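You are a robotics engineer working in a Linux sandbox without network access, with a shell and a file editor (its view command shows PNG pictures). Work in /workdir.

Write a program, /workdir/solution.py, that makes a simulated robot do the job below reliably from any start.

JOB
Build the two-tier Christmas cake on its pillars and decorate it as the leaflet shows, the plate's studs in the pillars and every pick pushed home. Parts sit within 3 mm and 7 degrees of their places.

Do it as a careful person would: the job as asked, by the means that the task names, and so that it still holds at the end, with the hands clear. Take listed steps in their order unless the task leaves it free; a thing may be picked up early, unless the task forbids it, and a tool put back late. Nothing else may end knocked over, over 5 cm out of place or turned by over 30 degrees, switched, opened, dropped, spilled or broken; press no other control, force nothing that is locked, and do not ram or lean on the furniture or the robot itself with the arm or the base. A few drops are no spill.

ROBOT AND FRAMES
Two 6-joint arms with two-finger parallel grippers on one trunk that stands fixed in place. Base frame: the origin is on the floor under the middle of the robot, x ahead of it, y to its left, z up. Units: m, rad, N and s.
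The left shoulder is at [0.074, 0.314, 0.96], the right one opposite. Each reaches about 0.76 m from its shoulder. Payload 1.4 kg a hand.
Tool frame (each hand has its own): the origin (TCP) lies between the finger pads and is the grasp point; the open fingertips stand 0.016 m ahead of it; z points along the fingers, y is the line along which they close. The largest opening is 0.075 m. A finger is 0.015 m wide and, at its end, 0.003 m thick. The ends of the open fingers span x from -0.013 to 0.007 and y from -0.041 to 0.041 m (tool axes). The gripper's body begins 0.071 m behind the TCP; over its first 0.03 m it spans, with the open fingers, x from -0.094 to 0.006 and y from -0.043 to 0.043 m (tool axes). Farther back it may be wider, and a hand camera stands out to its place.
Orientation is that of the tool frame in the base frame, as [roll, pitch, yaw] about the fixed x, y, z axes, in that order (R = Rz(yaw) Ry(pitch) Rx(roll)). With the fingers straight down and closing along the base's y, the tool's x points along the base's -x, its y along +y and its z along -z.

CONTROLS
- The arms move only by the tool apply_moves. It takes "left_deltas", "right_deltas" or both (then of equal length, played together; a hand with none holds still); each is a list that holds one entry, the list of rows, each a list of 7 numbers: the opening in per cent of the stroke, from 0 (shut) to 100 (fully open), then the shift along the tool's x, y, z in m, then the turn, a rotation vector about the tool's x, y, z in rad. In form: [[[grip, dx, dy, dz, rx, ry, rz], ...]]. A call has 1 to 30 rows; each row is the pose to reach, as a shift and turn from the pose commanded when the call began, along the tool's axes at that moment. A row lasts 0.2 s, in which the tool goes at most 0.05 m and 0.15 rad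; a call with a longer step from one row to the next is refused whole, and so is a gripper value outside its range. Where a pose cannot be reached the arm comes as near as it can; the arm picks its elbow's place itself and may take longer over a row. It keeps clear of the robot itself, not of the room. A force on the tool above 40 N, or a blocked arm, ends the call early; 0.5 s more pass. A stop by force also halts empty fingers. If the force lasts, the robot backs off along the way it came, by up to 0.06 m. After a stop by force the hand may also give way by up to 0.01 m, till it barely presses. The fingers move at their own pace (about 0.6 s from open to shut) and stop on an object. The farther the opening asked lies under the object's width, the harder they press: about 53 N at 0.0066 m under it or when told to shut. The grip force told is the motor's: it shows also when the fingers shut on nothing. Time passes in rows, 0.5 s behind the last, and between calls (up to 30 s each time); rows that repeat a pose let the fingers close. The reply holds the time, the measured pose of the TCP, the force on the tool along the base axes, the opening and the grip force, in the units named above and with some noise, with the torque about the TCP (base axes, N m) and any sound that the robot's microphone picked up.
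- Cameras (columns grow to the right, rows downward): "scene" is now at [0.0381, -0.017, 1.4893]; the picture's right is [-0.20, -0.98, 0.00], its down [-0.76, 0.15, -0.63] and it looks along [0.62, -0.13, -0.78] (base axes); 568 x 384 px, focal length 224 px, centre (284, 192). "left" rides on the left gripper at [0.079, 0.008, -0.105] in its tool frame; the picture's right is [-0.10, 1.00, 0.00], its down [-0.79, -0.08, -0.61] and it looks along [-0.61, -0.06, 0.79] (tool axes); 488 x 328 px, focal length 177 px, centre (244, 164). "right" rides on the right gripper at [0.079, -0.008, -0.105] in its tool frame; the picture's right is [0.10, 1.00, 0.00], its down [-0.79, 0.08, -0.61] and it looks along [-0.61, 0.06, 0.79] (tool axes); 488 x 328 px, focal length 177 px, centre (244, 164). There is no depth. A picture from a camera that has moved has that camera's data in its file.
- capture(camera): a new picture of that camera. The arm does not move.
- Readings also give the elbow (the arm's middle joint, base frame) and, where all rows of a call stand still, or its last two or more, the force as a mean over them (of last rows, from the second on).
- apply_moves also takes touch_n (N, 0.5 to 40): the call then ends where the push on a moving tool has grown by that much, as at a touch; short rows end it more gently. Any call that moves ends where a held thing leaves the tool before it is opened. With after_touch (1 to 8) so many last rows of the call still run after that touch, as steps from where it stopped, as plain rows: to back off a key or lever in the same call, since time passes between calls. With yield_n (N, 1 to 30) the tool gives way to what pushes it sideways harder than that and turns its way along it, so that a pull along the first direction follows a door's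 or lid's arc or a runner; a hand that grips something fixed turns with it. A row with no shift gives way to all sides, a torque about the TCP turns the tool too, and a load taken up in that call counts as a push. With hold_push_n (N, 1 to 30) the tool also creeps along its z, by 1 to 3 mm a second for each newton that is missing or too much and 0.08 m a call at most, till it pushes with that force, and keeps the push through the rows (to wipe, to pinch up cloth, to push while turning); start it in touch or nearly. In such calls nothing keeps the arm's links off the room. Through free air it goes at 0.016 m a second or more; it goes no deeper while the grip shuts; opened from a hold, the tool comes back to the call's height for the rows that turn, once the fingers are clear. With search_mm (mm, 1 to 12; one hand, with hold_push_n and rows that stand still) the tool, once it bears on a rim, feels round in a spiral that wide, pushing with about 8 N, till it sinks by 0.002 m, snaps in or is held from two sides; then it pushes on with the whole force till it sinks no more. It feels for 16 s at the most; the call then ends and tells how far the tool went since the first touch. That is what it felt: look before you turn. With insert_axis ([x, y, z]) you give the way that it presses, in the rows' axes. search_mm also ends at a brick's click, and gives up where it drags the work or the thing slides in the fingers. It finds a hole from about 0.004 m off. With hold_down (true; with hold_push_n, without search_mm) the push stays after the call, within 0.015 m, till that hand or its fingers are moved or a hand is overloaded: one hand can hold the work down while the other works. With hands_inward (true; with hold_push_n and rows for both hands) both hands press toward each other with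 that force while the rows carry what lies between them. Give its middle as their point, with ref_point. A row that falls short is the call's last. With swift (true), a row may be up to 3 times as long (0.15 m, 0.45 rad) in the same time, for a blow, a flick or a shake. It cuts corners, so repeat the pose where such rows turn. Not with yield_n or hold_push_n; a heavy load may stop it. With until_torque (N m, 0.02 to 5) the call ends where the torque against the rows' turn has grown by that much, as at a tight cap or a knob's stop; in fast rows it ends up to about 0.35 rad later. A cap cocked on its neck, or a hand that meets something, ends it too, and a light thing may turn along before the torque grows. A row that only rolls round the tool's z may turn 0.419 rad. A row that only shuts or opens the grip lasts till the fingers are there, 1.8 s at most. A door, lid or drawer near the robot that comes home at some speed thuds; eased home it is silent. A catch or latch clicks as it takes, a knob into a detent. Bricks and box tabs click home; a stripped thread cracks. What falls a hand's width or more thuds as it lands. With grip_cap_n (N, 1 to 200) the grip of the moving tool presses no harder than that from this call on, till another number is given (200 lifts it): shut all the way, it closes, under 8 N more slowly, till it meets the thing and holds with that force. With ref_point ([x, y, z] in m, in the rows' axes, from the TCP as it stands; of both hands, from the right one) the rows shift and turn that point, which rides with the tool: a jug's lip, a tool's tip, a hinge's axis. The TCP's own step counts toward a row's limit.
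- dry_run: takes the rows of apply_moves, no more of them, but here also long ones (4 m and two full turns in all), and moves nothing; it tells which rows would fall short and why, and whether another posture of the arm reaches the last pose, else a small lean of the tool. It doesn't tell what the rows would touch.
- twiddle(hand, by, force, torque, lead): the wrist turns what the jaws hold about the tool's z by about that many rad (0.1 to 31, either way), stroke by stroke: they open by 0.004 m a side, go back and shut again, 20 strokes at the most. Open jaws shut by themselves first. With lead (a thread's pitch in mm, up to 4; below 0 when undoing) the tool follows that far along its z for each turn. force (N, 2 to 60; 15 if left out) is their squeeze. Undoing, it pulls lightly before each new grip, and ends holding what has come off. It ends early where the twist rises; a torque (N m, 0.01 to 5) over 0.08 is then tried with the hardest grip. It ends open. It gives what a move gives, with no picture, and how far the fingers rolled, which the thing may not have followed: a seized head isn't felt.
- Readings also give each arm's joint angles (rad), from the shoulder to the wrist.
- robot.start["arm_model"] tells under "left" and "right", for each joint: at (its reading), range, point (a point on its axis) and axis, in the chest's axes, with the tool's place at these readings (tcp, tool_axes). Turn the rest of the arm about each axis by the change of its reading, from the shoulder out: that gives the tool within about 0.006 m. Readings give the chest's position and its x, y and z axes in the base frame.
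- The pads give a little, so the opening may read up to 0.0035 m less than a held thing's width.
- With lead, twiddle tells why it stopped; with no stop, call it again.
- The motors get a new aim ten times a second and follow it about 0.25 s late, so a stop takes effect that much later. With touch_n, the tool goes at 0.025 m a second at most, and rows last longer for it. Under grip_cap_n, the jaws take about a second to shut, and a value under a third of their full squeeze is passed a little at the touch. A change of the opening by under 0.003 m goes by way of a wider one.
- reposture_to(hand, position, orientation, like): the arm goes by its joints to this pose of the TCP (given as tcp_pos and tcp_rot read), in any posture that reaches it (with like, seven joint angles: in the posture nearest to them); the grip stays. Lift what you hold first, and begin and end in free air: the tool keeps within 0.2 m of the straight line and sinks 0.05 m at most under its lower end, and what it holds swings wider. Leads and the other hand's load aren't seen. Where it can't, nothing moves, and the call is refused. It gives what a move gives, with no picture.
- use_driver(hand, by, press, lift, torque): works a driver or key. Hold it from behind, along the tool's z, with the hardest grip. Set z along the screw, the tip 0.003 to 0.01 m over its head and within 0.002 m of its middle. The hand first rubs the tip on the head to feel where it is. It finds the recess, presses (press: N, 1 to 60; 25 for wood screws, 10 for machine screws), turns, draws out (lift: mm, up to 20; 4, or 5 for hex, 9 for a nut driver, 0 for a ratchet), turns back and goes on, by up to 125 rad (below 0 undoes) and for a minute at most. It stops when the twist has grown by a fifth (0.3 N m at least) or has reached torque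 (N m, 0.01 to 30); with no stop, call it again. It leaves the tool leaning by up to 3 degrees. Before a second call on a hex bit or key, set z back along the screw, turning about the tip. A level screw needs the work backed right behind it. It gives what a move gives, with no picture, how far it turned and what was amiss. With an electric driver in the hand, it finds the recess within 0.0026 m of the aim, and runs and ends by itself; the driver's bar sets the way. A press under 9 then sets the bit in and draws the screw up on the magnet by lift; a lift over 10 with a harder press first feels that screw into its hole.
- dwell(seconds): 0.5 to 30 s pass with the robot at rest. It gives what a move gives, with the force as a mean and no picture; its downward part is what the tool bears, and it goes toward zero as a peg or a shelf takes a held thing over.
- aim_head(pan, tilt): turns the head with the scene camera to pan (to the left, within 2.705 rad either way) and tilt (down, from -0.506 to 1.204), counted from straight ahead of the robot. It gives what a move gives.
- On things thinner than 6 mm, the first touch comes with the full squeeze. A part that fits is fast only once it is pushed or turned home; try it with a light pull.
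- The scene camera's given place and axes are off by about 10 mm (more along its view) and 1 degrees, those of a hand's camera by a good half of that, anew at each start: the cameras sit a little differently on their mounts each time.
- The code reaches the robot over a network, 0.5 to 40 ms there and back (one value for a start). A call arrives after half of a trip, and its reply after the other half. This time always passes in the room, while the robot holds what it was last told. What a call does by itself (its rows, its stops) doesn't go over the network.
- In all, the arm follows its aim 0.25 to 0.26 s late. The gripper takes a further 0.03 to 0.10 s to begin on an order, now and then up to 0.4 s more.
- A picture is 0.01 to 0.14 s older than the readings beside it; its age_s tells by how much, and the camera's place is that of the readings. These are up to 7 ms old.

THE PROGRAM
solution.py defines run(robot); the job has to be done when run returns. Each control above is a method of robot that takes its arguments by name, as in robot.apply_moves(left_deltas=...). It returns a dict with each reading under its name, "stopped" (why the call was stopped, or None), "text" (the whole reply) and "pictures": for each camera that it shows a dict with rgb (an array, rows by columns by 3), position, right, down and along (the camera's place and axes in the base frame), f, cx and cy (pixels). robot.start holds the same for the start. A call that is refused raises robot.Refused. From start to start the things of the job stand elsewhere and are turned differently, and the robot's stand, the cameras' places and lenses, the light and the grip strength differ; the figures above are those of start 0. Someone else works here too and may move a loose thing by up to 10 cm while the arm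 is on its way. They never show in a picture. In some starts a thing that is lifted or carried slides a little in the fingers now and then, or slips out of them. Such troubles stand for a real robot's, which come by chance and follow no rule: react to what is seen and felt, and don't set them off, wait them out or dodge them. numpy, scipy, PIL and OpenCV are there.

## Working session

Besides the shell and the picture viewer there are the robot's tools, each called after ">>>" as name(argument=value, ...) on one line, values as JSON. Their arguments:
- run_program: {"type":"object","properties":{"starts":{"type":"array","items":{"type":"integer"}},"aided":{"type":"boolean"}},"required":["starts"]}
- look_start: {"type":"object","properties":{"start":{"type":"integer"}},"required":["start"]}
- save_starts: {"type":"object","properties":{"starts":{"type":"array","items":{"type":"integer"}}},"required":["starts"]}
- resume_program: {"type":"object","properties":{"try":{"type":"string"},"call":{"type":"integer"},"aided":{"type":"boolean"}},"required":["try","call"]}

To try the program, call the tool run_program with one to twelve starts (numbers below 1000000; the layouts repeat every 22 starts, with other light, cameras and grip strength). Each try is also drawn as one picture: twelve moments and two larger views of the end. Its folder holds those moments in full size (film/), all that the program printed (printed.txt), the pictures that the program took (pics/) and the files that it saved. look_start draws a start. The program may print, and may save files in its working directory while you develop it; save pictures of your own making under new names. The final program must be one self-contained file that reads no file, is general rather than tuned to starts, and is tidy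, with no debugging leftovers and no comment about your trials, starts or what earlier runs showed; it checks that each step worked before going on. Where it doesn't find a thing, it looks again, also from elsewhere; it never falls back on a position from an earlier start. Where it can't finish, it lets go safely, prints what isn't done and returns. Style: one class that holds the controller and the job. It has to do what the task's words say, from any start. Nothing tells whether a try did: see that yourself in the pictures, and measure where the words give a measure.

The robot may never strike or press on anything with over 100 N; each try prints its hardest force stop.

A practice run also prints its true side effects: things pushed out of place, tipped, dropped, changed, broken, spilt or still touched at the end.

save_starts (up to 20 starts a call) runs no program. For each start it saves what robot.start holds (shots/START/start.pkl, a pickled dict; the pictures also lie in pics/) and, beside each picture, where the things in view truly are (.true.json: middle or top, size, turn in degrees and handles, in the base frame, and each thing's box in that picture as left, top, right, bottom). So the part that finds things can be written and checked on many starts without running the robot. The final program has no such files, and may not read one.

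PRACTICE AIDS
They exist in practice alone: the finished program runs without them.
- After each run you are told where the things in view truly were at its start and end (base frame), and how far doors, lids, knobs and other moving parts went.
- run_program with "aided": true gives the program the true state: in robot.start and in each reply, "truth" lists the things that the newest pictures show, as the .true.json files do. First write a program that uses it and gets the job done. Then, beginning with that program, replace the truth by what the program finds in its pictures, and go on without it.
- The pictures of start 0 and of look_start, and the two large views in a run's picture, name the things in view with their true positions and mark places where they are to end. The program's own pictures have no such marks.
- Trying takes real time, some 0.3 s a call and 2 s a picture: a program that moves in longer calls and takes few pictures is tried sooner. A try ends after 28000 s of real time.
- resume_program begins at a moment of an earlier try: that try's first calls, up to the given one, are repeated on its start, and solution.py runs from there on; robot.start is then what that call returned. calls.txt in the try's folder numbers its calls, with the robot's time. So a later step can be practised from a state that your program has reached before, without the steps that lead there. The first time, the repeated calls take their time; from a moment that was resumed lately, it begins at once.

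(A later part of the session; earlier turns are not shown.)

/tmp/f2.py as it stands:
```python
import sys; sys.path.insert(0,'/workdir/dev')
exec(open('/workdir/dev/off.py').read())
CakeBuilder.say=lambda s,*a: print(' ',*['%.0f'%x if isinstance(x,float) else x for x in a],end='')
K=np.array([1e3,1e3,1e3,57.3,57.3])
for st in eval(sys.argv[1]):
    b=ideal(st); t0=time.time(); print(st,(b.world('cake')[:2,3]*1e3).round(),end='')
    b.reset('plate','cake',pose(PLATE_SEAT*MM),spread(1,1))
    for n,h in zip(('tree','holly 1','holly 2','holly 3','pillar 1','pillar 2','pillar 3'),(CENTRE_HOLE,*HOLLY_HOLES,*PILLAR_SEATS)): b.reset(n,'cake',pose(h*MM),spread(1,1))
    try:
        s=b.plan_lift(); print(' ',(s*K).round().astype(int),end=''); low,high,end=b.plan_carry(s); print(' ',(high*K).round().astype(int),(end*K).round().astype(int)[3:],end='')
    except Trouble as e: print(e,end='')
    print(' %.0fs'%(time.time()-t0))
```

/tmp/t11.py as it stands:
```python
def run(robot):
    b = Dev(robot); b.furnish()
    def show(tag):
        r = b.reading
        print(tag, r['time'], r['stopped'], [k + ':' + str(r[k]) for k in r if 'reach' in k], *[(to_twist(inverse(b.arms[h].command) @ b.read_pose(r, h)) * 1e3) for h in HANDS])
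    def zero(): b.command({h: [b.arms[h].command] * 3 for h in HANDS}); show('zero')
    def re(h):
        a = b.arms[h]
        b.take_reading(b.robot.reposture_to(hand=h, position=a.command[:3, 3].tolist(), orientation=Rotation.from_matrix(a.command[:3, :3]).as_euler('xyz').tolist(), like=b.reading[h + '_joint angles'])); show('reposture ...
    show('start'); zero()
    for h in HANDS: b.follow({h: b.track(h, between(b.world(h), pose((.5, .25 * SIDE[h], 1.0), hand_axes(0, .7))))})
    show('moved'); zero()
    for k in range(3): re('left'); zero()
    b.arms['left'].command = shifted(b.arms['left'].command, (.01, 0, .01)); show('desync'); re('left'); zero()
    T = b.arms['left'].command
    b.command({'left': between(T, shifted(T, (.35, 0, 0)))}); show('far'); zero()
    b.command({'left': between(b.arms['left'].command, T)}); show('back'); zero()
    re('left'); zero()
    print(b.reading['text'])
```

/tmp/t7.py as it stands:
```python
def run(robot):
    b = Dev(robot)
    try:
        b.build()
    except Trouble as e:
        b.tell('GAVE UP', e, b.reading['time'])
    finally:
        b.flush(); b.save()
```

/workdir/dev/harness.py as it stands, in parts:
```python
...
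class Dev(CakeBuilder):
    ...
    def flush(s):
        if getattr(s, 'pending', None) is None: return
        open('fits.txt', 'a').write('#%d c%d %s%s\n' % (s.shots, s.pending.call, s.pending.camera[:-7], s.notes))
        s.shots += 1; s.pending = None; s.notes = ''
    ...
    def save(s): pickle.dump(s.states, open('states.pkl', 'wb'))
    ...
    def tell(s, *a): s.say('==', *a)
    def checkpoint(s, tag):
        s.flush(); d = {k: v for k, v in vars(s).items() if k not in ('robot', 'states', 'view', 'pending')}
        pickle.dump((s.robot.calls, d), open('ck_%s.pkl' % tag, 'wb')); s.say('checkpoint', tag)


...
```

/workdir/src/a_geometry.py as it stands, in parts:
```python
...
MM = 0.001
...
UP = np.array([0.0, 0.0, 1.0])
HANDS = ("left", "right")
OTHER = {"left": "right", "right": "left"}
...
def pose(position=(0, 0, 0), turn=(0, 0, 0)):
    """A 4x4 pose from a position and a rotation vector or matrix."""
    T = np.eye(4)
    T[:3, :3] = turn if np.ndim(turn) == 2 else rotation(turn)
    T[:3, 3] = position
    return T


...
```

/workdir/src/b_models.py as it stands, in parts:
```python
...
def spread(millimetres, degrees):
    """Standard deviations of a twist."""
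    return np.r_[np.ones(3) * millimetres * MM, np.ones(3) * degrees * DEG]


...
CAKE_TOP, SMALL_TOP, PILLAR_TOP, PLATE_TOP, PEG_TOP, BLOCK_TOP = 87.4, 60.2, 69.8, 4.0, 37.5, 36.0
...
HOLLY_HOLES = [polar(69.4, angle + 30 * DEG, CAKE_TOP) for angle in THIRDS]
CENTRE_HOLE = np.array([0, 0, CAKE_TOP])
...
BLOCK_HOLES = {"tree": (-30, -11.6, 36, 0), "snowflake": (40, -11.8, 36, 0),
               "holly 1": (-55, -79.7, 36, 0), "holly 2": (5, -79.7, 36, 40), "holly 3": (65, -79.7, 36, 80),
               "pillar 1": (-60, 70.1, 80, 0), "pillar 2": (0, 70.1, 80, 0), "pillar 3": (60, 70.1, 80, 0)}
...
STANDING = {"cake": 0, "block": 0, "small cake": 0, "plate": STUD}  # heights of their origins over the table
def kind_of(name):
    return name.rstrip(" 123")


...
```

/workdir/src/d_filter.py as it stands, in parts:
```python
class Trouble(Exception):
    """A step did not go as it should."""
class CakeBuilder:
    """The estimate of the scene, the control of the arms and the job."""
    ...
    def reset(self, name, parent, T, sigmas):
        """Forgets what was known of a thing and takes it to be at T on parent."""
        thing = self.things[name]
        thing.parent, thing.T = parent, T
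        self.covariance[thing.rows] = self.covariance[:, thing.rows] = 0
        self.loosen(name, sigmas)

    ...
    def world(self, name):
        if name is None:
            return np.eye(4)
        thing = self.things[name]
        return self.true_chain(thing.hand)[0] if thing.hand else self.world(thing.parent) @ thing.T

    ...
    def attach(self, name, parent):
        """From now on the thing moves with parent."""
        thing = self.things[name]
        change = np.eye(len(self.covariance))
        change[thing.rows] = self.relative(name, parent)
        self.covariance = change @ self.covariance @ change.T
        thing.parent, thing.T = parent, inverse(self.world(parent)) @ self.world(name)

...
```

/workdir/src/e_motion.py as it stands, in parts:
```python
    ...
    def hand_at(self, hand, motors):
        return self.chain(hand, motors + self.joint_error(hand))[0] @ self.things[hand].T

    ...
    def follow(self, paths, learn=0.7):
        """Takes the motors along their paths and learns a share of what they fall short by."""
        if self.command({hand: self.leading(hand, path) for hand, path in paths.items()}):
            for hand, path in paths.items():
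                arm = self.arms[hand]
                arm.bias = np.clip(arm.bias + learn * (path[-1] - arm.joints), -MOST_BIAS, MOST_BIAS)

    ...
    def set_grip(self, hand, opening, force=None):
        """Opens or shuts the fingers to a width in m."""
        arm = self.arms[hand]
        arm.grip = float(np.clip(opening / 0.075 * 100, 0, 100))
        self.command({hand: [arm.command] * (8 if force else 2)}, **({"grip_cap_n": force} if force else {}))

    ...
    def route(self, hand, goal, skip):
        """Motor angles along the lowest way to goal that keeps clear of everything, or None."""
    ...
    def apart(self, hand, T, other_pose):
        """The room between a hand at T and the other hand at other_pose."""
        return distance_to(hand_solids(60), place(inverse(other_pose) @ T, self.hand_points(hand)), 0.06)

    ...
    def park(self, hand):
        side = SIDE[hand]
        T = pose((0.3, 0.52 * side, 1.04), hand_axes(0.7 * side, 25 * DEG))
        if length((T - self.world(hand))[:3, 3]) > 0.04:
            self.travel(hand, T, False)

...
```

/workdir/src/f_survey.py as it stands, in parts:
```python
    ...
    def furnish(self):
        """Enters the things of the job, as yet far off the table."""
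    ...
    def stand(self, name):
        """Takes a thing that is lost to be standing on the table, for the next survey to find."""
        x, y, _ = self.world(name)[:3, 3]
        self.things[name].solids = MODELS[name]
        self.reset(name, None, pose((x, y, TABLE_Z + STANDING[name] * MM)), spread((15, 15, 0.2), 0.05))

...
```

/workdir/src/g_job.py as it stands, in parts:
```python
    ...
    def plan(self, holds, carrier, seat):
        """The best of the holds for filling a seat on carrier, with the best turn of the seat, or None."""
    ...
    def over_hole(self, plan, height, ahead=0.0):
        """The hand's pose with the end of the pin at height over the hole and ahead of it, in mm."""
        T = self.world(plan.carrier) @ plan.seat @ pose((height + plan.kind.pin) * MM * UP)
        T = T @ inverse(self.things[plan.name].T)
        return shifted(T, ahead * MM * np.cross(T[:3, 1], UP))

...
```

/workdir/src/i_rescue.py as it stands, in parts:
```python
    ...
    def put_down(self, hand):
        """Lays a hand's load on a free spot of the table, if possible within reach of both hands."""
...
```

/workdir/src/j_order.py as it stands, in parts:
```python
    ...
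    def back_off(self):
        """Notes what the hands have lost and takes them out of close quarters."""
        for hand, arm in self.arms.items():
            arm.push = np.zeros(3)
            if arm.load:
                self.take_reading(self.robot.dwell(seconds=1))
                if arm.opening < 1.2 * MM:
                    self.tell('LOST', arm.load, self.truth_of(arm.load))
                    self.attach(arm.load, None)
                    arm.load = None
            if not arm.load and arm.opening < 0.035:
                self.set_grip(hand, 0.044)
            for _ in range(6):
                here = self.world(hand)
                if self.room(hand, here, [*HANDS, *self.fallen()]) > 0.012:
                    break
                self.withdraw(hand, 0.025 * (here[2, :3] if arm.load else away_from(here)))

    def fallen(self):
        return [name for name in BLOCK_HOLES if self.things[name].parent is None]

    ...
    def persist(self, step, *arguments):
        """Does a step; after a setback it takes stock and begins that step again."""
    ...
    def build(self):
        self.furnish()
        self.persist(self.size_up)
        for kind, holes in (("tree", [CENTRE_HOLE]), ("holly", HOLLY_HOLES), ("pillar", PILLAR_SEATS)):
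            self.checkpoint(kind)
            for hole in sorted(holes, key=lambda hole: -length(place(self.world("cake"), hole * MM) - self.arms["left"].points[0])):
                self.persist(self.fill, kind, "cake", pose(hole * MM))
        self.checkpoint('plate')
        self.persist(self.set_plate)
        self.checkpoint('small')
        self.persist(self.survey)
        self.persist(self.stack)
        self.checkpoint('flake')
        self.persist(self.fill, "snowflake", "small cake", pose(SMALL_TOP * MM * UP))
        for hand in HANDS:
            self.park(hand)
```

```bash
cd /workdir && python3 - <<'EOF'
p='src/j_order.py'; s=open(p).read()
s=s.replace("""                    self.attach(arm.load, None)
                    arm.load = None
""","""                    self.attach(arm.load, None)
                    if arm.load in STANDING:
                        self.stand(arm.load)
                    arm.load = None
""")
s+='''
    def work(self):
        """Does the job, leaves the hands empty and clear, and tells what is left to do."""
        try:
            self.build()
        except Trouble as trouble:
            print(f"Giving up: {trouble}.")
        for hand, arm in self.arms.items():
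            try:
                self.back_off()
                if arm.load:
                    self.put_down(hand)
                self.park(hand)
            except (Trouble, self.robot.Refused) as trouble:
                print(f"The {hand} hand stays where it is: {trouble}.")
        undone = [name for name in ("plate", "small cake", *BLOCK_HOLES) if name not in self.seated]
        print(f"Not in place: {', '.join(undone)}." if undone else "The cake is built and decorated.")
'''
s=s.replace("""        self.persist(self.fill, "snowflake", "small cake", pose(SMALL_TOP * MM * UP))
        for hand in HANDS:
            self.park(hand)
""","""        self.persist(self.fill, "snowflake", "small cake", pose(SMALL_TOP * MM * UP))
""")
open(p,'w').write(s)
open('src/z_run.py','w').write('''

def run(robot):
    CakeBuilder(robot).work()
''')
open('/tmp/t7.py','w').write('''def run(robot):
    b = Dev(robot)
    try:
        b.work()
        b.tell('END', [n for n in ("plate", "small cake", *BLOCK_HOLES) if n not in b.seated], b.reading['time'])
    finally:
        b.flush(); b.save()
''')
open('/tmp/t11.py','w').write('''class Dropper(Dev):
    def enter(s, plan):
        k = kind_of(plan.name)
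        if k in s.todrop:
            s.todrop.remove(k); h = plan.hand
            path = s.route(h, s.over_hole(plan, 20), HANDS)
            if min(s.apart(h, s.hand_at(h, j), s.world(OTHER[h])) for j in path) < 0.04: s.park(OTHER[h])
            n = int(s.rnd.uniform(0.25, 0.75) * len(path))
            s.follow({h: path[:n]})
            s.tell('DROP', plan.name, s.world(plan.name)[:3, 3] * 1e3)
            s.set_grip(h, 0.05); s.set_grip(h, 0, 15)
            raise Trouble('dropped')
        return super().enter(plan)


def run(robot):
    b = Dropper(robot)
    b.rnd = np.random.default_rng(int(robot.start['left_tcp_pos'][0] * 1e6 + robot.start['right_tcp_pos'][1] * 1e4) % 100000)
    b.todrop = ['tree', 'holly']
    try:
        b.furnish(); b.persist(b.size_up)
        for kind, hole in (('holly', HOLLY_HOLES[int(b.rnd.integers(3))]), ('tree', CENTRE_HOLE)):
            b.checkpoint(kind)
            try:
                b.persist(b.fill, kind, 'cake', pose(hole * MM)); b.tell('DONE', kind, b.reading['time'])
            except Trouble as e:
                b.tell('GAVE UP', kind, e, b.reading['time'])
                for hand, arm in b.arms.items():
                    if arm.load: b.put_down(hand)
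                for n in b.fallen(): b.reset(n, 'block', pose((5, 0, 0)), spread(1, 1))
                b.lost = None
    finally:
        b.flush(); b.save()
''')
EOF
python3 dev/build.py dev/harness.py /tmp/t11.py && python3 dev/names.py; timeout 500 python3 /tmp/f2.py "[1,4,7,10,14,16,20]"
```

```text
undefined set()
self.? set()
unused {'run', 'work', 'resumed', '__getattr__', 'felt'}
1 [556.0 -41.0]  lift cost 7  [ 425 -200  740    0   59]  carry cost 104 0  [ 425 -120  956    0   75] [ 0 75] 12s
4 [539.0 -44.0]  lift cost 57  [ 410 -220  740   -6   59]  carry cost 105 0  [ 410 -100  956   -6   75] [ 0 75] 13s
7 [538.0 -15.0]  lift cost 9  [ 410 -180  740    3   59]  carry cost 104 0  [ 410 -100  956    3   75] [ 0 75] 12s
10 [577.0 8.0]  lift cost 6  [ 440 -200  740    0   59]  carry cost 112 0  [440 -80 956   0  75] [ 0 75] 12s
14 [541.0 -16.0]  lift cost 3  [ 410 -180  740    3   59]  carry cost 104 0  [ 410 -100  956    3   75] [ 0 75] 13s
16 [541.0 -41.0]  lift cost 27  [ 410 -200  740   -3   59]  carry cost 103 0  [ 410 -120  956   -3   75] [ 0 75] 14s
20 [617.0 -16.0]  lift cost 3  [ 440 -200  740    0   59]  carry cost 119 0  [ 440 -120  956    0   75] [ 0 75] 12s
```

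>>> run_program(starts=[1,2,3,4,5,6], aided=true)

```text
start 1: the program ran to its end; ended at 557 s after 325 calls; force stops 0; side effects: none; picture: runs/057_start1/film.png
truly, at the start (base frame, m): large fruit cake middle [0.556, -0.041, 0.783], turned -65.0 degrees; cake pillar middle [0.571, 0.332, 0.817], turned -77.0 degrees; holly pick middle [0.429, 0.293, 0.773], turned -77.0 degrees; cake pillar middle [0.585, 0.273, 0.817], turned -77.0 degrees; holly pick middle [0.442, 0.236, 0.773], turned -37.0 degrees; cake pillar middle [0.598, 0.215, 0.817], turned -77.0 degrees; holly pick middle [0.454, 0.178, 0.773], turned 3.0 degrees; sugar fir tree middle [0.498, 0.284, 0.792], turned -77.0 degrees; separator plate middle [0.472, -0.405, 0.763], turned -70.0 degrees; small fruit cake middle [0.633, -0.276, 0.77], turned -95.0 degrees; snowflake topper middle [0.514, 0.216, 0.789], turned -77.0 degrees; pillar block middle [0.517, 0.257, 0.758], turned -77.0 degrees
truly, at the end (base frame, m): large fruit cake middle [0.556, -0.041, 0.783], turned -65.0 degrees; cake pillar middle [0.571, 0.332, 0.817], turned -77.0 degrees; holly pick middle [0.429, 0.293, 0.773], turned -77.0 degrees; cake pillar middle [0.585, 0.273, 0.817], turned -77.0 degrees; holly pick middle [0.564, 0.029, 0.824], turned -62.0 degrees; cake pillar middle [0.599, 0.215, 0.817], turned -77.0 degrees; holly pick middle [0.453, 0.179, 0.773], turned 2.0 degrees; sugar fir tree middle [0.557, -0.041, 0.843], turned 71.0 degrees; small fruit cake middle [0.671, -0.355, 0.77], turned -96.0 degrees; snowflake topper middle [0.514, 0.216, 0.789], turned -77.0 degrees; pillar block middle [0.517, 0.257, 0.758], turned -77.0 degrees; two-tier fruitcake leaflet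 middle [0.892, -0.012, 0.873], turned -106.0 degrees
Setback: dropped.
Setback: there is no clear way for the right hand.
Setback: the holly 2 cannot be found.
Setback: the holly 2 is not seen where it should be.
Setback: no hand can get at the holly 2.
Setback: dropped.

start 2: the program ran to its end; ended at 463 s after 299 calls; force stops 0; side effects: tc holly2 broken; picture: runs/057_start2/film.png
truly, at the start (base frame, m): large fruit cake middle [0.598, -0.034, 0.783], turned -73.0 degrees; cake pillar middle [0.634, 0.291, 0.817], turned -111.0 degrees; holly pick middle [0.495, 0.34, 0.773], turned -111.0 degrees; cake pillar middle [0.612, 0.235, 0.817], turned -111.0 degrees; holly pick middle [0.473, 0.286, 0.773], turned -71.0 degrees; cake pillar middle [0.59, 0.179, 0.817], turned -111.0 degrees; holly pick middle [0.45, 0.232, 0.773], turned -31.0 degrees; sugar fir tree middle [0.546, 0.293, 0.792], turned -111.0 degrees; separator plate middle [0.466, -0.339, 0.763], turned -94.0 degrees; small fruit cake middle [0.717, -0.264, 0.77], turned -73.0 degrees; snowflake topper middle [0.521, 0.228, 0.789], turned -111.0 degrees; pillar block middle [0.547, 0.261, 0.758], turned -111.0 degrees
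truly, at the end (base frame, m): large fruit cake middle [0.598, -0.034, 0.783], turned -73.0 degrees; cake pillar middle [0.634, 0.291, 0.817], turned -111.0 degrees; holly pick middle [0.495, 0.34, 0.773], turned -111.0 degrees; cake pillar middle [0.612, 0.235, 0.817], turned -111.0 degrees; holly pick middle [0.473, 0.286, 0.773], turned -71.0 degrees; cake pillar middle [0.59, 0.18, 0.817], turned -111.0 degrees; holly pick middle [0.531, -0.057, 0.824], turned 177.0 degrees; sugar fir tree middle [0.598, -0.034, 0.843], turned -55.0 degrees; separator plate middle [0.466, -0.339, 0.763], turned -94.0 degrees; small fruit cake middle [0.717, -0.264, 0.77], turned -73.0 degrees; snowflake topper middle [0.521, 0.228, 0.789], turned -111.0 degrees; pillar block middle [0.547, 0.261, 0.758], turned -111.0 degrees; two-tier fruitcake leaflet middle [0.919, 0.025, 0.873], turned -86.0 degrees
Setback: dropped.
Setback: dropped.

start 3: the program ran to its end; ended at 571 s after 284 calls; force stops 0; side effects: tc holly2 on the floor; picture: runs/057_start3/film.png
truly, at the start (base frame, m): large fruit cake middle [0.551, -0.042, 0.783], turned -107.0 degrees; cake pillar middle [0.598, 0.283, 0.817], turned -109.0 degrees; holly pick middle [0.458, 0.327, 0.773], turned -109.0 degrees; cake pillar middle [0.578, 0.226, 0.817], turned -109.0 degrees; holly pick middle [0.438, 0.272, 0.773], turned -69.0 degrees; cake pillar middle [0.559, 0.17, 0.817], turned -109.0 degrees; holly pick middle [0.417, 0.217, 0.773], turned -29.0 degrees; sugar fir tree middle [0.511, 0.282, 0.792], turned -109.0 degrees; separator plate middle [0.488, -0.303, 0.763], turned -106.0 degrees; small fruit cake middle [0.671, -0.292, 0.77], turned -128.0 degrees;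 snowflake topper middle [0.488, 0.215, 0.789], turned -109.0 degrees; pillar block middle [0.512, 0.249, 0.758], turned -109.0 degrees
truly, at the end (base frame, m): large fruit cake middle [0.551, -0.042, 0.783], turned -107.0 degrees; cake pillar middle [0.598, 0.283, 0.817], turned -109.0 degrees; holly pick middle [0.458, 0.326, 0.773], turned -109.0 degrees; cake pillar middle [0.579, 0.226, 0.817], turned -109.0 degrees; holly pick middle [0.438, 0.272, 0.773], turned -69.0 degrees; cake pillar middle [0.56, 0.17, 0.817], turned -108.0 degrees; sugar fir tree middle [0.552, -0.042, 0.843], turned -8.0 degrees; separator plate middle [0.488, -0.303, 0.763], turned -106.0 degrees; small fruit cake middle [0.671, -0.292, 0.77], turned -128.0 degrees; snowflake topper middle [0.488, 0.215, 0.789], turned -114.0 degrees; pillar block middle [0.512, 0.249, 0.758], turned -109.0 degrees; two-tier fruitcake leaflet middle [0.903, -0.135, 0.873], turned -89.0 degrees
Setback: dropped.
Setback: the holly 3 cannot be found.
Setback: no hand can get at the holly 3.
Setback: no hand can get at the holly 3.
Setback: no hand can get at the holly 3.
Setback: no hand can get at the holly 3.
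Setback: no hand can get at the holly 3.
Setback: dropped.

start 4: the program ran to its end; ended at 552 s after 269 calls; force stops 0; side effects: none; picture: runs/057_start4/film.png
truly, at the start (base frame, m): large fruit cake middle [0.539, -0.044, 0.783], turned -70.0 degrees; cake pillar middle [0.604, 0.307, 0.817], turned -87.0 degrees; holly pick middle [0.458, 0.295, 0.773], turned -87.0 degrees; cake pillar middle [0.607, 0.247, 0.817], turned -87.0 degrees; holly pick middle [0.46, 0.237, 0.773], turned -47.0 degrees; cake pillar middle [0.61, 0.187, 0.817], turned -87.0 degrees; holly pick middle [0.461, 0.178, 0.773], turned -7.0 degrees; sugar fir tree middle [0.524, 0.273, 0.792], turned -87.0 degrees; separator plate middle [0.541, -0.447, 0.763], turned -102.0 degrees; small fruit cake middle [0.679, -0.271, 0.77], turned -102.0 degrees; snowflake topper middle [0.527, 0.203, 0.789], turned -87.0 degrees; pillar block middle [0.537, 0.243, 0.758], turned -87.0 degrees
truly, at the end (base frame, m): large fruit cake middle [0.539, -0.044, 0.783], turned -70.0 degrees; cake pillar middle [0.604, 0.307, 0.817], turned -87.0 degrees; holly pick middle [0.458, 0.295, 0.773], turned -87.0 degrees; cake pillar middle [0.607, 0.247, 0.817], turned -87.0 degrees; holly pick middle [0.46, 0.237, 0.773], turned -47.0 degrees; cake pillar middle [0.61, 0.187, 0.817], turned -87.0 degrees; holly pick middle [0.534, 0.135, 0.756], turned -45.0 degrees; sugar fir tree middle [0.539, -0.044, 0.843], turned -179.0 degrees; separator plate middle [0.541, -0.447, 0.763], turned -102.0 degrees; small fruit cake middle [0.679, -0.271, 0.77], turned -102.0 degrees; snowflake topper middle [0.527, 0.203, 0.789], turned -87.0 degrees; pillar block middle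 [0.537, 0.243, 0.758], turned -87.0 degrees; two-tier fruitcake leaflet middle [0.887, 0.04, 0.873], turned -85.0 degrees
Setback: dropped.
Setback: the holly 3 is not seen where it should be.
Setback: no hand can get at the holly 3.
Setback: no hand can get at the holly 3.
Setback: no hand can get at the holly 3.
Setback: no hand can get at the holly 3.
Setback: no hand can get at the holly 3.
Setback: dropped.

start 5: the program ran to its end; ended at 893 s after 391 calls; force stops 0; side effects: tc holly2 broken; picture: runs/057_start5/film.png
truly, at the start (base frame, m): large fruit cake middle [0.564, -0.054, 0.783], turned -108.0 degrees; cake pillar middle [0.577, 0.324, 0.817], turned -85.0 degrees; holly pick middle [0.431, 0.306, 0.773], turned -85.0 degrees; cake pillar middle [0.582, 0.264, 0.817], turned -85.0 degrees; holly pick middle [0.435, 0.248, 0.773], turned -45.0 degrees; cake pillar middle [0.587, 0.204, 0.817], turned -85.0 degrees; holly pick middle [0.438, 0.189, 0.773], turned -5.0 degrees; sugar fir tree middle [0.498, 0.287, 0.792], turned -85.0 degrees; separator plate middle [0.463, -0.41, 0.763], turned -98.0 degrees; small fruit cake middle [0.627, -0.3, 0.77], turned -74.0 degrees; snowflake topper middle [0.504, 0.217, 0.789], turned -85.0 degrees; pillar block middle [0.512, 0.258, 0.758], turned -85.0 degrees
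truly, at the end (base frame, m): large fruit cake middle [0.564, -0.054, 0.783], turned -108.0 degrees; cake pillar middle [0.577, 0.324, 0.817], turned -85.0 degrees; holly pick middle [0.431, 0.306, 0.773], turned -85.0 degrees; cake pillar middle [0.582, 0.264, 0.817], turned -85.0 degrees; holly pick middle [0.435, 0.248, 0.773], turned -45.0 degrees; cake pillar middle [0.587, 0.204, 0.817], turned -85.0 degrees; holly pick middle [0.529, 0.115, 0.749], turned -23.0 degrees; sugar fir tree middle [0.617, 0.007, 0.84], turned -104.0 degrees; separator plate middle [0.463, -0.41, 0.763], turned -98.0 degrees; small fruit cake middle [0.549, -0.284, 0.77], turned -71.0 degrees; snowflake topper middle [0.504, 0.217, 0.789], turned -85.0 degrees; pillar block middle [0.512, 0.258, 0.758], turned -85.0 degrees; two-tier fruitcake leaflet middle [0.872, -0.15, 0.873], turned -76.0 degrees; serving board middle [0.55, 0.855, 0.745], turned -90.0 degrees; cherry cake slice middle [0.595, 0.855, 0.76], turned -94.0 degrees
Setback: dropped.
Setback: the fingers have shut to 2 mm on the holly 3.
Setback: the fingers have shut to 1 mm on the holly 3.
Setback: the holly 3 is not seen where it should be.
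Setback: the holly 3 is not seen where it should be.
Setback: the holly 3 is not seen where it should be.
Setback: the holly 3 is not seen where it should be.
Setback: dropped.
Setback: the tree cannot be found.
Setback: the tree cannot be found.
Setback: the tree cannot be found.
Setback: the tree cannot be found.
Setback: the tree cannot be found.
Setback: the tree cannot be found.

start 6: the program ran to its end; ended at 623 s after 267 calls; force stops 0; side effects: tc holly2 broken; picture: runs/057_start6/film.png
truly, at the start (base frame, m): large fruit cake middle [0.617, -0.05, 0.783], turned -87.0 degrees; cake pillar middle [0.627, 0.241, 0.817], turned -99.0 degrees; holly pick middle [0.481, 0.259, 0.773], turned -99.0 degrees; cake pillar middle [0.617, 0.182, 0.817], turned -99.0 degrees; holly pick middle [0.471, 0.202, 0.773], turned -59.0 degrees; cake pillar middle [0.608, 0.123, 0.817], turned -99.0 degrees; holly pick middle [0.46, 0.144, 0.773], turned -19.0 degrees; sugar fir tree middle [0.541, 0.224, 0.792], turned -99.0 degrees; separator plate middle [0.483, -0.381, 0.763], turned -127.0 degrees; small fruit cake middle [0.66, -0.263, 0.77], turned -72.0 degrees; snowflake topper middle [0.53, 0.155, 0.789], turned -99.0 degrees
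truly, at the end (base frame, m): large fruit cake middle [0.617, -0.05, 0.783], turned -87.0 degrees; holly pick middle [0.481, 0.259, 0.773], turned -99.0 degrees; cake pillar middle [0.618, 0.181, 0.817], turned -99.0 degrees; holly pick middle [0.47, 0.202, 0.773], turned -32.0 degrees; cake pillar middle [0.608, 0.122, 0.817], turned -99.0 degrees; sugar fir tree middle [0.609, 0.078, 0.756], turned 89.0 degrees; separator plate middle [0.483, -0.381, 0.763], turned -127.0 degrees; small fruit cake middle [0.66, -0.263, 0.77], turned -72.0 degrees; snowflake topper middle [0.53, 0.154, 0.789], turned -113.0 degrees; pillar block middle [0.549, 0.192, 0.758], turned -99.0 degrees; two-tier fruitcake leaflet middle [0.9, -0.065, 0.873], turned -95.0 degrees
Setback: dropped.
Setback: the fingers have shut to 2 mm on the holly 3.
Setback: the fingers have shut to 2 mm on the holly 3.
Setback: the fingers have shut to 1 mm on the holly 3.
Setback: no hand can get at the holly 3.
Setback: no hand can get at the holly 3.
Setback: no hand can get at the holly 3.
Setback: dropped.
Setback: no hand can get at the tree.
Setback: no hand can get at the tree.
Setback: no hand can get at the tree.
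Setback: no hand can get at the tree.
Setback: no hand can get at the tree.
Setback: no hand can get at the tree.
```

```bash
cd /workdir && for s in 1 2 5; do echo "--- $s"; grep "==\|at grasp\|in hand" runs/057_start$s/log.txt | grep -v "reposture" | cut -c1-200 | sed 's/ | est/ |/' | head -44; done
```

```text
--- 1
#3 c8 == holly 2 left tilt 35 cost 1.22 33.7
#11 c29 at grasp [-0.9 -0.3 -0.4 -0.1 -0.1 0.2]
#15 c35 in hand 18.8 [0.1 0.2 -0.8 0.0 -0.5 -1.3] true [0.441, 0.236, 0.806] tilt 0 yaw -37.0 | 0.4353 0.2384 0.8066 lean 0.9 yaw -38
#15 c37 == DROP holly 2 [466.7 182.6 831.4]
#15 c39 == TROUBLE dropped 86.9
#15 c40 == LOST holly 2 true [0.473, 0.174, 0.784] tilt 59 yaw -105.0 | 0.4688 0.1841 0.8287 lean 0.8 yaw -47
#18 c48 == tried holly 2 True true [0.473, 0.174, 0.784] tilt 59 yaw -105.0 | 0.3328 -0.5282 1.1778 lean 148.7 yaw -26
#18 c48 == pick up right 100.0 cost 54.9 99.4
#18 c49 == TROUBLE there is no clear way for the right hand 109.3
#22 c55 == tried holly 2 None true [0.473, 0.174, 0.784] tilt 59 yaw -105.0 | 0.3320 -0.5271 1.1729 lean 154.2 yaw -142
#26 c63 == tried holly 2 None true [0.473, 0.174, 0.784] tilt 59 yaw -105.0 | 0.5114 0.0392 0.7462 lean 64.7 yaw 4
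#31 c73 == tried holly 2 None true [0.473, 0.174, 0.784] tilt 59 yaw -105.0 | 0.5247 -0.1121 0.7262 lean 52.8 yaw -162
#31 c73 == TROUBLE the holly 2 cannot be found 164.0
#35 c80 == tried holly 2 True true [0.473, 0.174, 0.784] tilt 59 yaw -105.0 | 0.3343 -0.5310 1.1726 lean 155.3 yaw -146
#35 c80 == pick up right 110.0 cost 52.9 178.3
#40 c86 == TROUBLE the holly 2 is not seen where it should be 193.1
#43 c93 == tried holly 2 None true [0.473, 0.174, 0.784] tilt 59 yaw -105.0 | 0.3393 -0.5362 1.1683 lean 146.6 yaw 95
#47 c101 == tried holly 2 True true [0.473, 0.174, 0.784] tilt 59 yaw -105.0 | 0.5044 0.0317 0.7450 lean 60.9 yaw -152
#47 c101 == TROUBLE no hand can get at the holly 2 222.2
#49 c106 == tried holly 2 False true [0.473, 0.174, 0.784] tilt 59 yaw -105.0 | 0.5053 -0.0147 0.8247 lean 0.1 yaw 85
#53 c114 == tried holly 2 None true [0.473, 0.174, 0.784] tilt 59 yaw -105.0 | 0.4904 0.0193 0.7482 lean 50.9 yaw -146
#55 c118 == tried holly 2 True true [0.473, 0.174, 0.784] tilt 59 yaw -105.0 | 0.4706 0.1707 0.7861 lean 59.1 yaw -108
#55 c118 == holly 2 left tilt 65 cost 1.87 276.8
#64 c139 at grasp [-1.0 -0.2 0.9 -0.8 0.1 -0.4]
#68 c145 in hand 18.8 [-0.2 -0.4 -1.4 1.5 -2.0 -4.2] true [0.473, 0.176, 0.82] tilt 59 yaw -105.0 | 0.4729 0.1712 0.8189 lean 59.2 yaw -110
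#80 c186 == holly 2 [1.1 0.2 -0.0 0.1 -0.4 1.0] true [0.565, 0.029, 0.824] tilt 0 yaw -62.0 | 0.5627 0.0237 0.8248 lean 0.4 yaw -64
#80 c186 == DONE holly 360.6
#80 c186 == tree left tilt 40 cost 0.70 360.6
#84 c202 at grasp [-0.3 0.0 0.0 -0.2 -0.3 0.0]
#86 c206 in hand 26.0 [-0.2 -1.0 0.3 0.4 -0.5 -1.1] true [0.496, 0.284, 0.823] tilt 1 yaw -77.0 | 0.4955 0.2806 0.8236 lean 0.6 yaw -79
#86 c208 == DROP tree [554.4 180.8 870.1]
#86 c210 == TROUBLE dropped 403.5
#86 c211 == LOST tree true [0.578, 0.089, 0.753] tilt 102 yaw 53.0 | 0.5544 0.1807 0.8858 lean 0.4 yaw -91
#89 c221 == tried tree True true [0.578, 0.089, 0.753] tilt 102 yaw 53.0 | 0.5747 0.0843 0.7540 lean 103.8 yaw 72
#89 c221 == pick up left 140.0 cost 34.1 426.4
#98 c243 at grasp [0.1 0.3 -0.1 0.1 -0.3 -0.5]
#102 c249 in hand 2.8 [-1.0 -1.8 -1.1 0.3 0.5 1.6] true [0.577, 0.089, 0.784] tilt 102 yaw 53.0 | 0.5751 0.0843 0.7844 lean 103.3 yaw 73
#102 c249 == hand over 30.0 cost -66.3 468.0
#110 c271 at grasp [0.1 0.4 -0.3 0.2 0.0 0.2]
#114 c278 == tree right tilt 31 cost 0.00 508.2
#128 c325 == tree [1.0 0.1 0.5 -0.2 -0.7 0.3] true [0.557, -0.041, 0.843] tilt 0 yaw 71.0 | 0.5536 -0.0452 0.8437 lean 0.9 yaw 35
#128 c325 == DONE tree 556.7
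--- 2
#3 c9 == holly 3 left tilt 40 cost 1.37 35.9
#11 c30 at grasp [-1.4 -0.4 -0.4 -0.0 -0.3 -0.2]
#15 c36 in hand 18.6 [0.1 -0.1 -1.1 -0.4 -0.3 -0.9] true [0.451, 0.231, 0.805] tilt 0 yaw -32.0 | 0.4707 0.2178 0.8053 lean 1.3 yaw -34
#15 c39 == DROP holly 3 [466.0 153.9 827.2]
#15 c41 == TROUBLE dropped 91.2
#15 c42 == LOST holly 3 true [0.374, 0.131, 0.757] tilt 180 yaw -93.0 | 0.4656 0.1562 0.8222 lean 1.3 yaw -43
#18 c52 == tried holly 3 True true [0.374, 0.131, 0.757] tilt 180 yaw -93.0 | 0.3964 0.1228 0.7587 lean 177.7 yaw 146
#18 c52 == pick up left 180.0 cost 36.3 114.5
#27 c72 at grasp [-0.3 1.3 -1.3 -0.5 0.2 0.0]
#29 c77 at grasp [0.3 0.9 0.3 -0.5 0.2 0.0]
#33 c83 in hand 1.9 [-1.3 0.2 -1.0 4.6 -1.0 2.3] true [0.371, 0.133, 0.79] tilt 179 yaw -94.0 | 0.3969 0.1203 0.7911 lean 174.8 yaw 143
#33 c83 == hand over 25.0 cost -70.4 160.2
#41 c105 at grasp [-0.9 -1.3 -0.5 0.2 -0.9 0.1]
#45 c112 == holly 3 right tilt 31 cost 0.06 204.0
#59 c158 == holly 3 [-0.2 -0.0 0.9 -1.3 -0.8 -1.0] true [0.531, -0.057, 0.824] tilt 0 yaw 177.0 | 0.5461 -0.0736 0.8250 lean 1.6 yaw -66
#59 c158 == DONE holly 255.3
#59 c158 == tree left tilt 55 cost 0.96 255.3
#63 c173 at grasp [-0.2 0.0 -0.2 -0.1 -0.2 0.2]
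#65 c177 in hand 26.0 [-0.0 -0.3 -0.1 -0.9 -0.3 -2.6] true [0.547, 0.293, 0.823] tilt 0 yaw -111.0 | 0.5729 0.2711 0.8234 lean 1.1 yaw -116
#65 c179 == DROP tree [570.9 121.1 901.9]
c180 == SOUND ['heard: thud']
#65 c181 == TROUBLE dropped 299.6
#65 c182 == LOST tree true [0.476, 0.132, 0.753] tilt 102 yaw -69.0 | 0.5709 0.1210 0.9179 lean 0.4 yaw -132
#68 c193 == tried tree True true [0.476, 0.132, 0.753] tilt 102 yaw -69.0 | 0.4946 0.1118 0.7542 lean 99.2 yaw -88
#68 c193 == pick up left 80.0 cost 63.7 327.3
#77 c214 at grasp [1.6 -0.6 0.9 -1.0 0.1 -0.0]
#79 c219 at grasp [2.7 -0.4 2.7 -0.2 -0.3 0.4]
#81 c224 at grasp [0.5 0.4 0.4 -0.1 -0.4 0.2]
#85 c230 in hand 2.8 [-0.7 -1.0 1.2 -0.5 1.3 2.9] true [0.473, 0.132, 0.784] tilt 102 yaw -69.0 | 0.4922 0.1108 0.7851 lean 99.6 yaw -90
#85 c230 == hand over 40.0 cost -40.3 373.9
#93 c252 at grasp [-0.4 -0.2 -1.0 0.4 -0.5 0.9]
#97 c259 == tree right tilt 41 cost 0.00 415.7
#109 c299 == tree [0.8 0.2 0.6 -0.0 -0.7 0.2] true [0.598, -0.034, 0.843] tilt 0 yaw -55.0 | 0.6105 -0.0591 0.8440 lean 0.9 yaw 25
#109 c299 == DONE tree 462.9
--- 5
#3 c9 == holly 3 right tilt 45 cost 1.56 36.4
#11 c32 at grasp [0.3 -0.2 -0.8 0.1 -0.2 0.1]
#15 c38 in hand 18.6 [1.0 0.6 -0.1 0.6 0.5 -0.7] true [0.438, 0.188, 0.8] tilt 1 yaw -5.0 | 0.4419 0.1866 0.8007 lean 1.4 yaw -5
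#15 c39 == DROP holly 3 [488.6 132.7 841.7]
#15 c41 == TROUBLE dropped 94.5
#15 c42 == LOST holly 3 true [0.54, 0.128, 0.758] tilt 136 yaw -109.0 | 0.4878 0.1347 0.8384 lean 2.0 yaw -6
#19 c55 == tried holly 3 True true [0.54, 0.128, 0.758] tilt 136 yaw -109.0 | 0.5506 0.1272 0.7596 lean 133.7 yaw 141
#19 c55 == pick up left 110.0 cost 54.9 132.2
#28 c76 at grasp [0.3 -0.1 0.3 -0.9 0.6 -0.0]
#28 c77 == TROUBLE the fingers have shut to 2 mm on the holly 3 167.2
#32 c91 == tried holly 3 True true [0.53, 0.115, 0.749] tilt 102 yaw -21.0 | 0.5426 0.1121 0.7492 lean 101.3 yaw 22
#32 c91 == pick up left 80.0 cost 112.0 203.8
#41 c112 at grasp [-1.2 1.9 -0.7 -0.9 0.4 0.5]
#43 c117 at grasp [-2.1 1.3 0.1 -0.9 0.4 0.2]
#47 c124 at grasp [-1.3 -1.7 2.7 -0.7 0.9 -0.3]
#47 c125 == TROUBLE the fingers have shut to 1 mm on the holly 3 249.1
#51 c139 == tried holly 3 True true [0.529, 0.115, 0.749] tilt 102 yaw -23.0 | 0.5406 0.1118 0.7518 lean 101.3 yaw -178
#51 c139 == pick up left 80.0 cost 121.0 284.3
#56 c146 == TROUBLE the holly 3 is not seen where it should be 305.3
#60 c159 == tried holly 3 True true [0.529, 0.115, 0.749] tilt 102 yaw -23.0 | 0.5444 0.1109 0.7463 lean 101.9 yaw 31
#60 c159 == pick up left 80.0 cost 129.5 338.3
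#65 c166 == TROUBLE the holly 3 is not seen where it should be 360.0
#69 c179 == tried holly 3 True true [0.529, 0.115, 0.749] tilt 102 yaw -23.0 | 0.5416 0.1112 0.7502 lean 101.2 yaw -176
#69 c179 == pick up left 80.0 cost 125.4 392.7
#74 c186 == TROUBLE the holly 3 is not seen where it should be 414.2
#78 c199 == tried holly 3 True true [0.529, 0.115, 0.749] tilt 102 yaw -23.0 | 0.5413 0.1115 0.7512 lean 100.7 yaw -178
#78 c199 == pick up left 80.0 cost 124.1 447.1
#83 c206 == TROUBLE the holly 3 is not seen where it should be 468.9
#83 c206 == GAVE UP holly it went wrong too often 468.9
#83 c206 == tree left tilt 45 cost 0.79 468.9
#87 c223 at grasp [-1.6 0.0 0.7 -0.2 -0.4 -0.1]
#89 c227 in hand 25.8 [0.1 -1.7 -0.7 0.2 -0.4 -3.1] true [0.497, 0.288, 0.824] tilt 1 yaw -85.0 | 0.5051 0.2828 0.8250 lean 0.6 yaw -91
#89 c228 == DROP tree [566.5 21.0 911.0]
#89 c230 == TROUBLE dropped 518.9
#89 c231 == LOST tree true [0.617, 0.007, 0.84] tilt 104 yaw -104.0 | 0.5664 0.0213 0.9275 lean 0.5 yaw -120
#90 c238 == tried tree False true [0.617, 0.007, 0.84] tilt 104 yaw -104.0 | 0.5588 -0.0075 0.8438 lean 0.1 yaw 12
#93 c241 == tried tree None true [0.617, 0.007, 0.84] tilt 104 yaw -104.0 | 0.7108 0.0072 0.7404 lean 131.0 yaw -178
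#101 c257 == TROUBLE the tree cannot be found 577.2
#103 c263 == tried tree False true [0.617, 0.007, 0.84] tilt 104 yaw -104.0 | 0.5578 -0.0084 0.8438 lean 0.1 yaw 12
#106 c266 == tried tree None true [0.617, 0.007, 0.84] tilt 104 yaw -104.0 | 0.7019 0.0069 0.7489 lean 135.4 yaw -102
#115 c284 == tried tree None true [0.617, 0.007, 0.84] tilt 104 yaw -104.0 | 0.5467 -0.1099 0.7824 lean 157.4 yaw 166
#115 c284 == TROUBLE the tree cannot be found 636.3
#117 c290 == tried tree False true [0.617, 0.007, 0.84] tilt 104 yaw -104.0 | 0.5578 -0.0082 0.8438 lean 0.1 yaw 12
#120 c293 == tried tree None true [0.617, 0.007, 0.84] tilt 104 yaw -104.0 | 0.6942 0.0058 0.7567 lean 126.9 yaw -102
```

```bash
cd /workdir && sed -n 76,82p runs/057_start2/calls.txt | cut -c1-250; grep -n " c7[5-9] " runs/057_start2/fits.txt | cut -c1-150; for s in 3 4 6; do echo "--- $s"; grep "==\|at grasp\|in hand" runs/057_start$s/log.txt | grep -v "reposture\|no hand can\|checkpoint" | cut -c1-200 | sed 's/ | est/ |/' | head -24; done
```

```text
76 152.5 s capture
77 152.5 s capture
78 155.6 s apply_moves
79 155.7 s capture
80 155.7 s capture
81 160.2 s apply_moves
82 160.2 s capture
28:#27 c76 left left:112/0.90/0.3 ALL:487/0.81/2.1 block:151/0.79/1.7 plate:84/0.96/1.2 snowflake:102/0.89/1.0 holly2:17/0.76/0.8 holly3:47/0.59/1.9! 
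29:#28 c77 right right:140/0.76/0.6 ALL:485/0.85/1.2 cake:331/0.87/1.2 block:49/0.88/0.4 left:40/0.95/1.4 holly3:32/0.75/0.5 pillar1:19/0.74/0.3 pilla
30:#29 c79 left ALL:482/0.82/1.6 block:150/0.82/1.6 plate:83/0.95/1.4 snowflake:103/0.85/1.1 holly2:15/0.80/0.7 pillar2:53/0.85/0.2 pillar3:77/0.69/0.
--- 3
#3 c9 == holly 3 left tilt 25 cost 1.06 34.6
#11 c30 at grasp [-2.2 0.0 -0.9 -0.0 -0.4 -0.1]
#13 c35 at grasp [-2.3 -0.2 -0.4 -0.1 -0.7 0.0]
#15 c40 at grasp [-2.8 -0.1 -0.1 -0.0 -0.9 0.2]
#19 c46 in hand 18.7 [-2.7 -1.7 -1.0 -1.1 0.8 -0.5] true [0.415, 0.217, 0.806] tilt 1 yaw -30.0 | 0.4086 0.2188 0.8064 lean 1.7 yaw -30
#19 c49 == DROP holly 3 [459.8 60.6 856.6]
c50 == SOUND ['heard: thud']
c51 == SOUND ['heard: thud']
#19 c51 == TROUBLE dropped 92.0
#19 c52 == LOST holly 3 true [0.438, 0.272, 0.773] tilt 0 yaw -69.0 | 0.4609 0.0630 0.8522 lean 0.9 yaw -56
#22 c60 == tried holly 3 False true [0.438, 0.272, 0.773] tilt 0 yaw -69.0 | 0.3360 -0.5253 1.1774 lean 132.2 yaw 119
#30 c75 == tried holly 3 None true [0.438, 0.272, 0.773] tilt 0 yaw -69.0 | 0.4781 -0.0980 0.7447 lean 59.9 yaw 135
#30 c75 == TROUBLE the holly 3 cannot be found 151.6
#34 c82 == tried holly 3 False true [0.438, 0.272, 0.773] tilt 0 yaw -69.0 | 0.3321 -0.5252 1.1814 lean 134.7 yaw 132
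#42 c97 == tried holly 3 True true [0.438, 0.272, 0.773] tilt 0 yaw -69.0 | 0.4826 -0.1113 0.7543 lean 65.8 yaw 143
#44 c103 == tried holly 3 False true [0.438, 0.272, 0.773] tilt 0 yaw -69.0 | 0.5076 -0.0748 0.8250 lean 0.1 yaw 13
#48 c110 == tried holly 3 True true [0.438, 0.272, 0.773] tilt 0 yaw -69.0 | 0.4648 -0.0884 0.7523 lean 54.3 yaw 73
#50 c115 == tried holly 3 False true [0.438, 0.272, 0.773] tilt 0 yaw -69.0 | 0.5071 -0.0753 0.8251 lean 0.1 yaw 13
#54 c122 == tried holly 3 True true [0.438, 0.272, 0.773] tilt 0 yaw -69.0 | 0.4785 -0.1016 0.7479 lean 50.5 yaw 65
#56 c127 == tried holly 3 False true [0.438, 0.272, 0.773] tilt 0 yaw -69.0 | 0.5067 -0.0758 0.8251 lean 0.1 yaw 13
#60 c134 == tried holly 3 True true [0.438, 0.272, 0.773] tilt 0 yaw -69.0 | 0.4670 -0.0947 0.7534 lean 57.2 yaw 80
#62 c139 == tried holly 3 False true [0.438, 0.272, 0.773] tilt 0 yaw -69.0 | 0.5068 -0.0756 0.8250 lean 0.1 yaw 13
#66 c146 == tried holly 3 True true [0.438, 0.272, 0.773] tilt 0 yaw -69.0 | 0.4820 -0.1096 0.7504 lean 50.7 yaw -56
#67 c146 == GAVE UP holly it went wrong too often 357.2
--- 4
#3 c9 == holly 3 right tilt 45 cost 1.54 33.7
#11 c32 at grasp [-0.4 0.2 -0.0 -0.0 -0.2 0.0]
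#15 c38 in hand 18.7 [1.0 0.6 -0.2 0.9 -0.2 -0.5] true [0.46, 0.177, 0.799] tilt 1 yaw -6.0 | 0.4564 0.1845 0.7997 lean 0.8 yaw -5
#15 c39 == DROP holly 3 [504.7 126.6 847.0]
#15 c41 == TROUBLE dropped 93.3
#15 c42 == LOST holly 3 true [0.534, 0.135, 0.756] tilt 130 yaw -45.0 | 0.5038 0.1298 0.8440 lean 1.0 yaw -7
#18 c51 == tried holly 3 False true [0.534, 0.135, 0.756] tilt 130 yaw -45.0 | 0.3626 -0.5162 1.1727 lean 151.3 yaw 106
#21 c57 == tried holly 3 True true [0.534, 0.135, 0.756] tilt 130 yaw -45.0 | 0.5319 0.1449 0.7547 lean 127.0 yaw -27
#21 c57 == pick up left 110.0 cost 71.9 131.1
#32 c73 == TROUBLE the holly 3 is not seen where it should be 159.8
#37 c89 == tried holly 3 True true [0.534, 0.135, 0.756] tilt 130 yaw -45.0 | 0.4737 0.0338 0.7532 lean 52.0 yaw 69
#39 c94 == tried holly 3 False true [0.534, 0.135, 0.756] tilt 130 yaw -45.0 | 0.4956 0.0023 0.8248 lean 0.1 yaw 51
#43 c101 == tried holly 3 True true [0.534, 0.135, 0.756] tilt 130 yaw -45.0 | 0.4781 0.0380 0.7514 lean 58.5 yaw -146
#45 c106 == tried holly 3 False true [0.534, 0.135, 0.756] tilt 130 yaw -45.0 | 0.4955 0.0023 0.8249 lean 0.1 yaw 51
#49 c113 == tried holly 3 True true [0.534, 0.135, 0.756] tilt 130 yaw -45.0 | 0.4828 0.0452 0.7557 lean 58.5 yaw -152
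#51 c118 == tried holly 3 False true [0.534, 0.135, 0.756] tilt 130 yaw -45.0 | 0.4954 0.0024 0.8249 lean 0.1 yaw 51
#55 c125 == tried holly 3 True true [0.534, 0.135, 0.756] tilt 130 yaw -45.0 | 0.4828 0.0427 0.7519 lean 60.5 yaw 117
#57 c130 == tried holly 3 False true [0.534, 0.135, 0.756] tilt 130 yaw -45.0 | 0.4953 0.0024 0.8249 lean 0.1 yaw 51
#61 c137 == tried holly 3 True true [0.534, 0.135, 0.756] tilt 130 yaw -45.0 | 0.4888 0.0440 0.7484 lean 61.1 yaw -141
#62 c137 == GAVE UP holly it went wrong too often 350.4
#62 c137 == tree left tilt 40 cost 0.71 350.4
#66 c153 at grasp [-0.7 0.9 0.3 -0.2 -0.0 -0.3]
#68 c157 in hand 25.4 [-0.1 -2.5 -1.1 0.7 0.1 -3.5] true [0.523, 0.274, 0.824] tilt 0 yaw -87.0 | 0.5148 0.2854 0.8243 lean 1.1 yaw -91
#68 c158 == DROP tree [560.5 149.6 881.2]
--- 6
#3 c8 == holly 3 right tilt 50 cost 1.60 31.9
#11 c30 at grasp [-1.1 0.6 0.9 -0.6 -0.3 -0.4]
#15 c36 in hand 18.7 [0.3 -1.9 -0.2 -2.9 -0.5 -4.4] true [0.459, 0.144, 0.802] tilt 2 yaw -23.0 | 0.4601 0.1471 0.8022 lean 2.7 yaw -22
#15 c37 == DROP holly 3 [494.9 119.0 833.8]
#15 c39 == TROUBLE dropped 85.2
#15 c40 == LOST holly 3 true [0.491, 0.179, 0.791] tilt 136 yaw 125.0 | 0.4956 0.1215 0.8306 lean 2.6 yaw -30
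#16 c48 == tried holly 3 False true [0.491, 0.179, 0.791] tilt 136 yaw 125.0 | 0.4628 0.1447 0.7731 lean 0.0 yaw -98
#20 c55 == tried holly 3 True true [0.491, 0.179, 0.791] tilt 136 yaw 125.0 | 0.4919 0.1825 0.7916 lean 134.7 yaw 127
#20 c55 == pick up right 80.0 cost 56.0 122.6
#29 c77 at grasp [0.3 0.2 1.0 -0.2 -0.3 0.2]
#29 c78 == TROUBLE the fingers have shut to 2 mm on the holly 3 167.2
#33 c92 == tried holly 3 True true [0.491, 0.179, 0.791] tilt 136 yaw 124.0 | 0.4884 0.1820 0.7952 lean 135.3 yaw -102
#33 c92 == pick up left 130.0 cost 56.4 201.3
#42 c114 at grasp [0.3 -0.2 0.3 -0.6 0.0 -0.6]
#42 c115 == TROUBLE the fingers have shut to 2 mm on the holly 3 236.6
#46 c129 == tried holly 3 True true [0.492, 0.188, 0.784] tilt 101 yaw 124.0 | 0.4956 0.1918 0.7830 lean 109.0 yaw 114
#46 c129 == pick up left 120.0 cost 117.6 269.9
#55 c150 at grasp [0.1 0.9 -0.6 0.5 -0.1 0.6]
#55 c151 == TROUBLE the fingers have shut to 1 mm on the holly 3 307.5
#59 c165 == tried holly 3 None true [0.494, 0.185, 0.784] tilt 101 yaw 106.0 | 0.4921 0.1927 0.7827 lean 101.6 yaw 144
#61 c169 == tried holly 3 None true [0.494, 0.185, 0.784] tilt 101 yaw 106.0 | 0.4928 0.1926 0.7826 lean 100.7 yaw 139
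#63 c173 == tried holly 3 True true [0.494, 0.185, 0.784] tilt 101 yaw 106.0 | 0.5355 -0.0215 0.7477 lean 44.8 yaw -88
#65 c180 == tried holly 3 False true [0.47, 0.202, 0.773] tilt 0 yaw -32.0 | 0.5493 -0.0480 0.8241 lean 0.1 yaw 34
#69 c187 == tried holly 3 True true [0.494, 0.185, 0.784] tilt 101 yaw 106.0 | 0.5431 -0.0969 0.7507 lean 57.8 yaw -73
```

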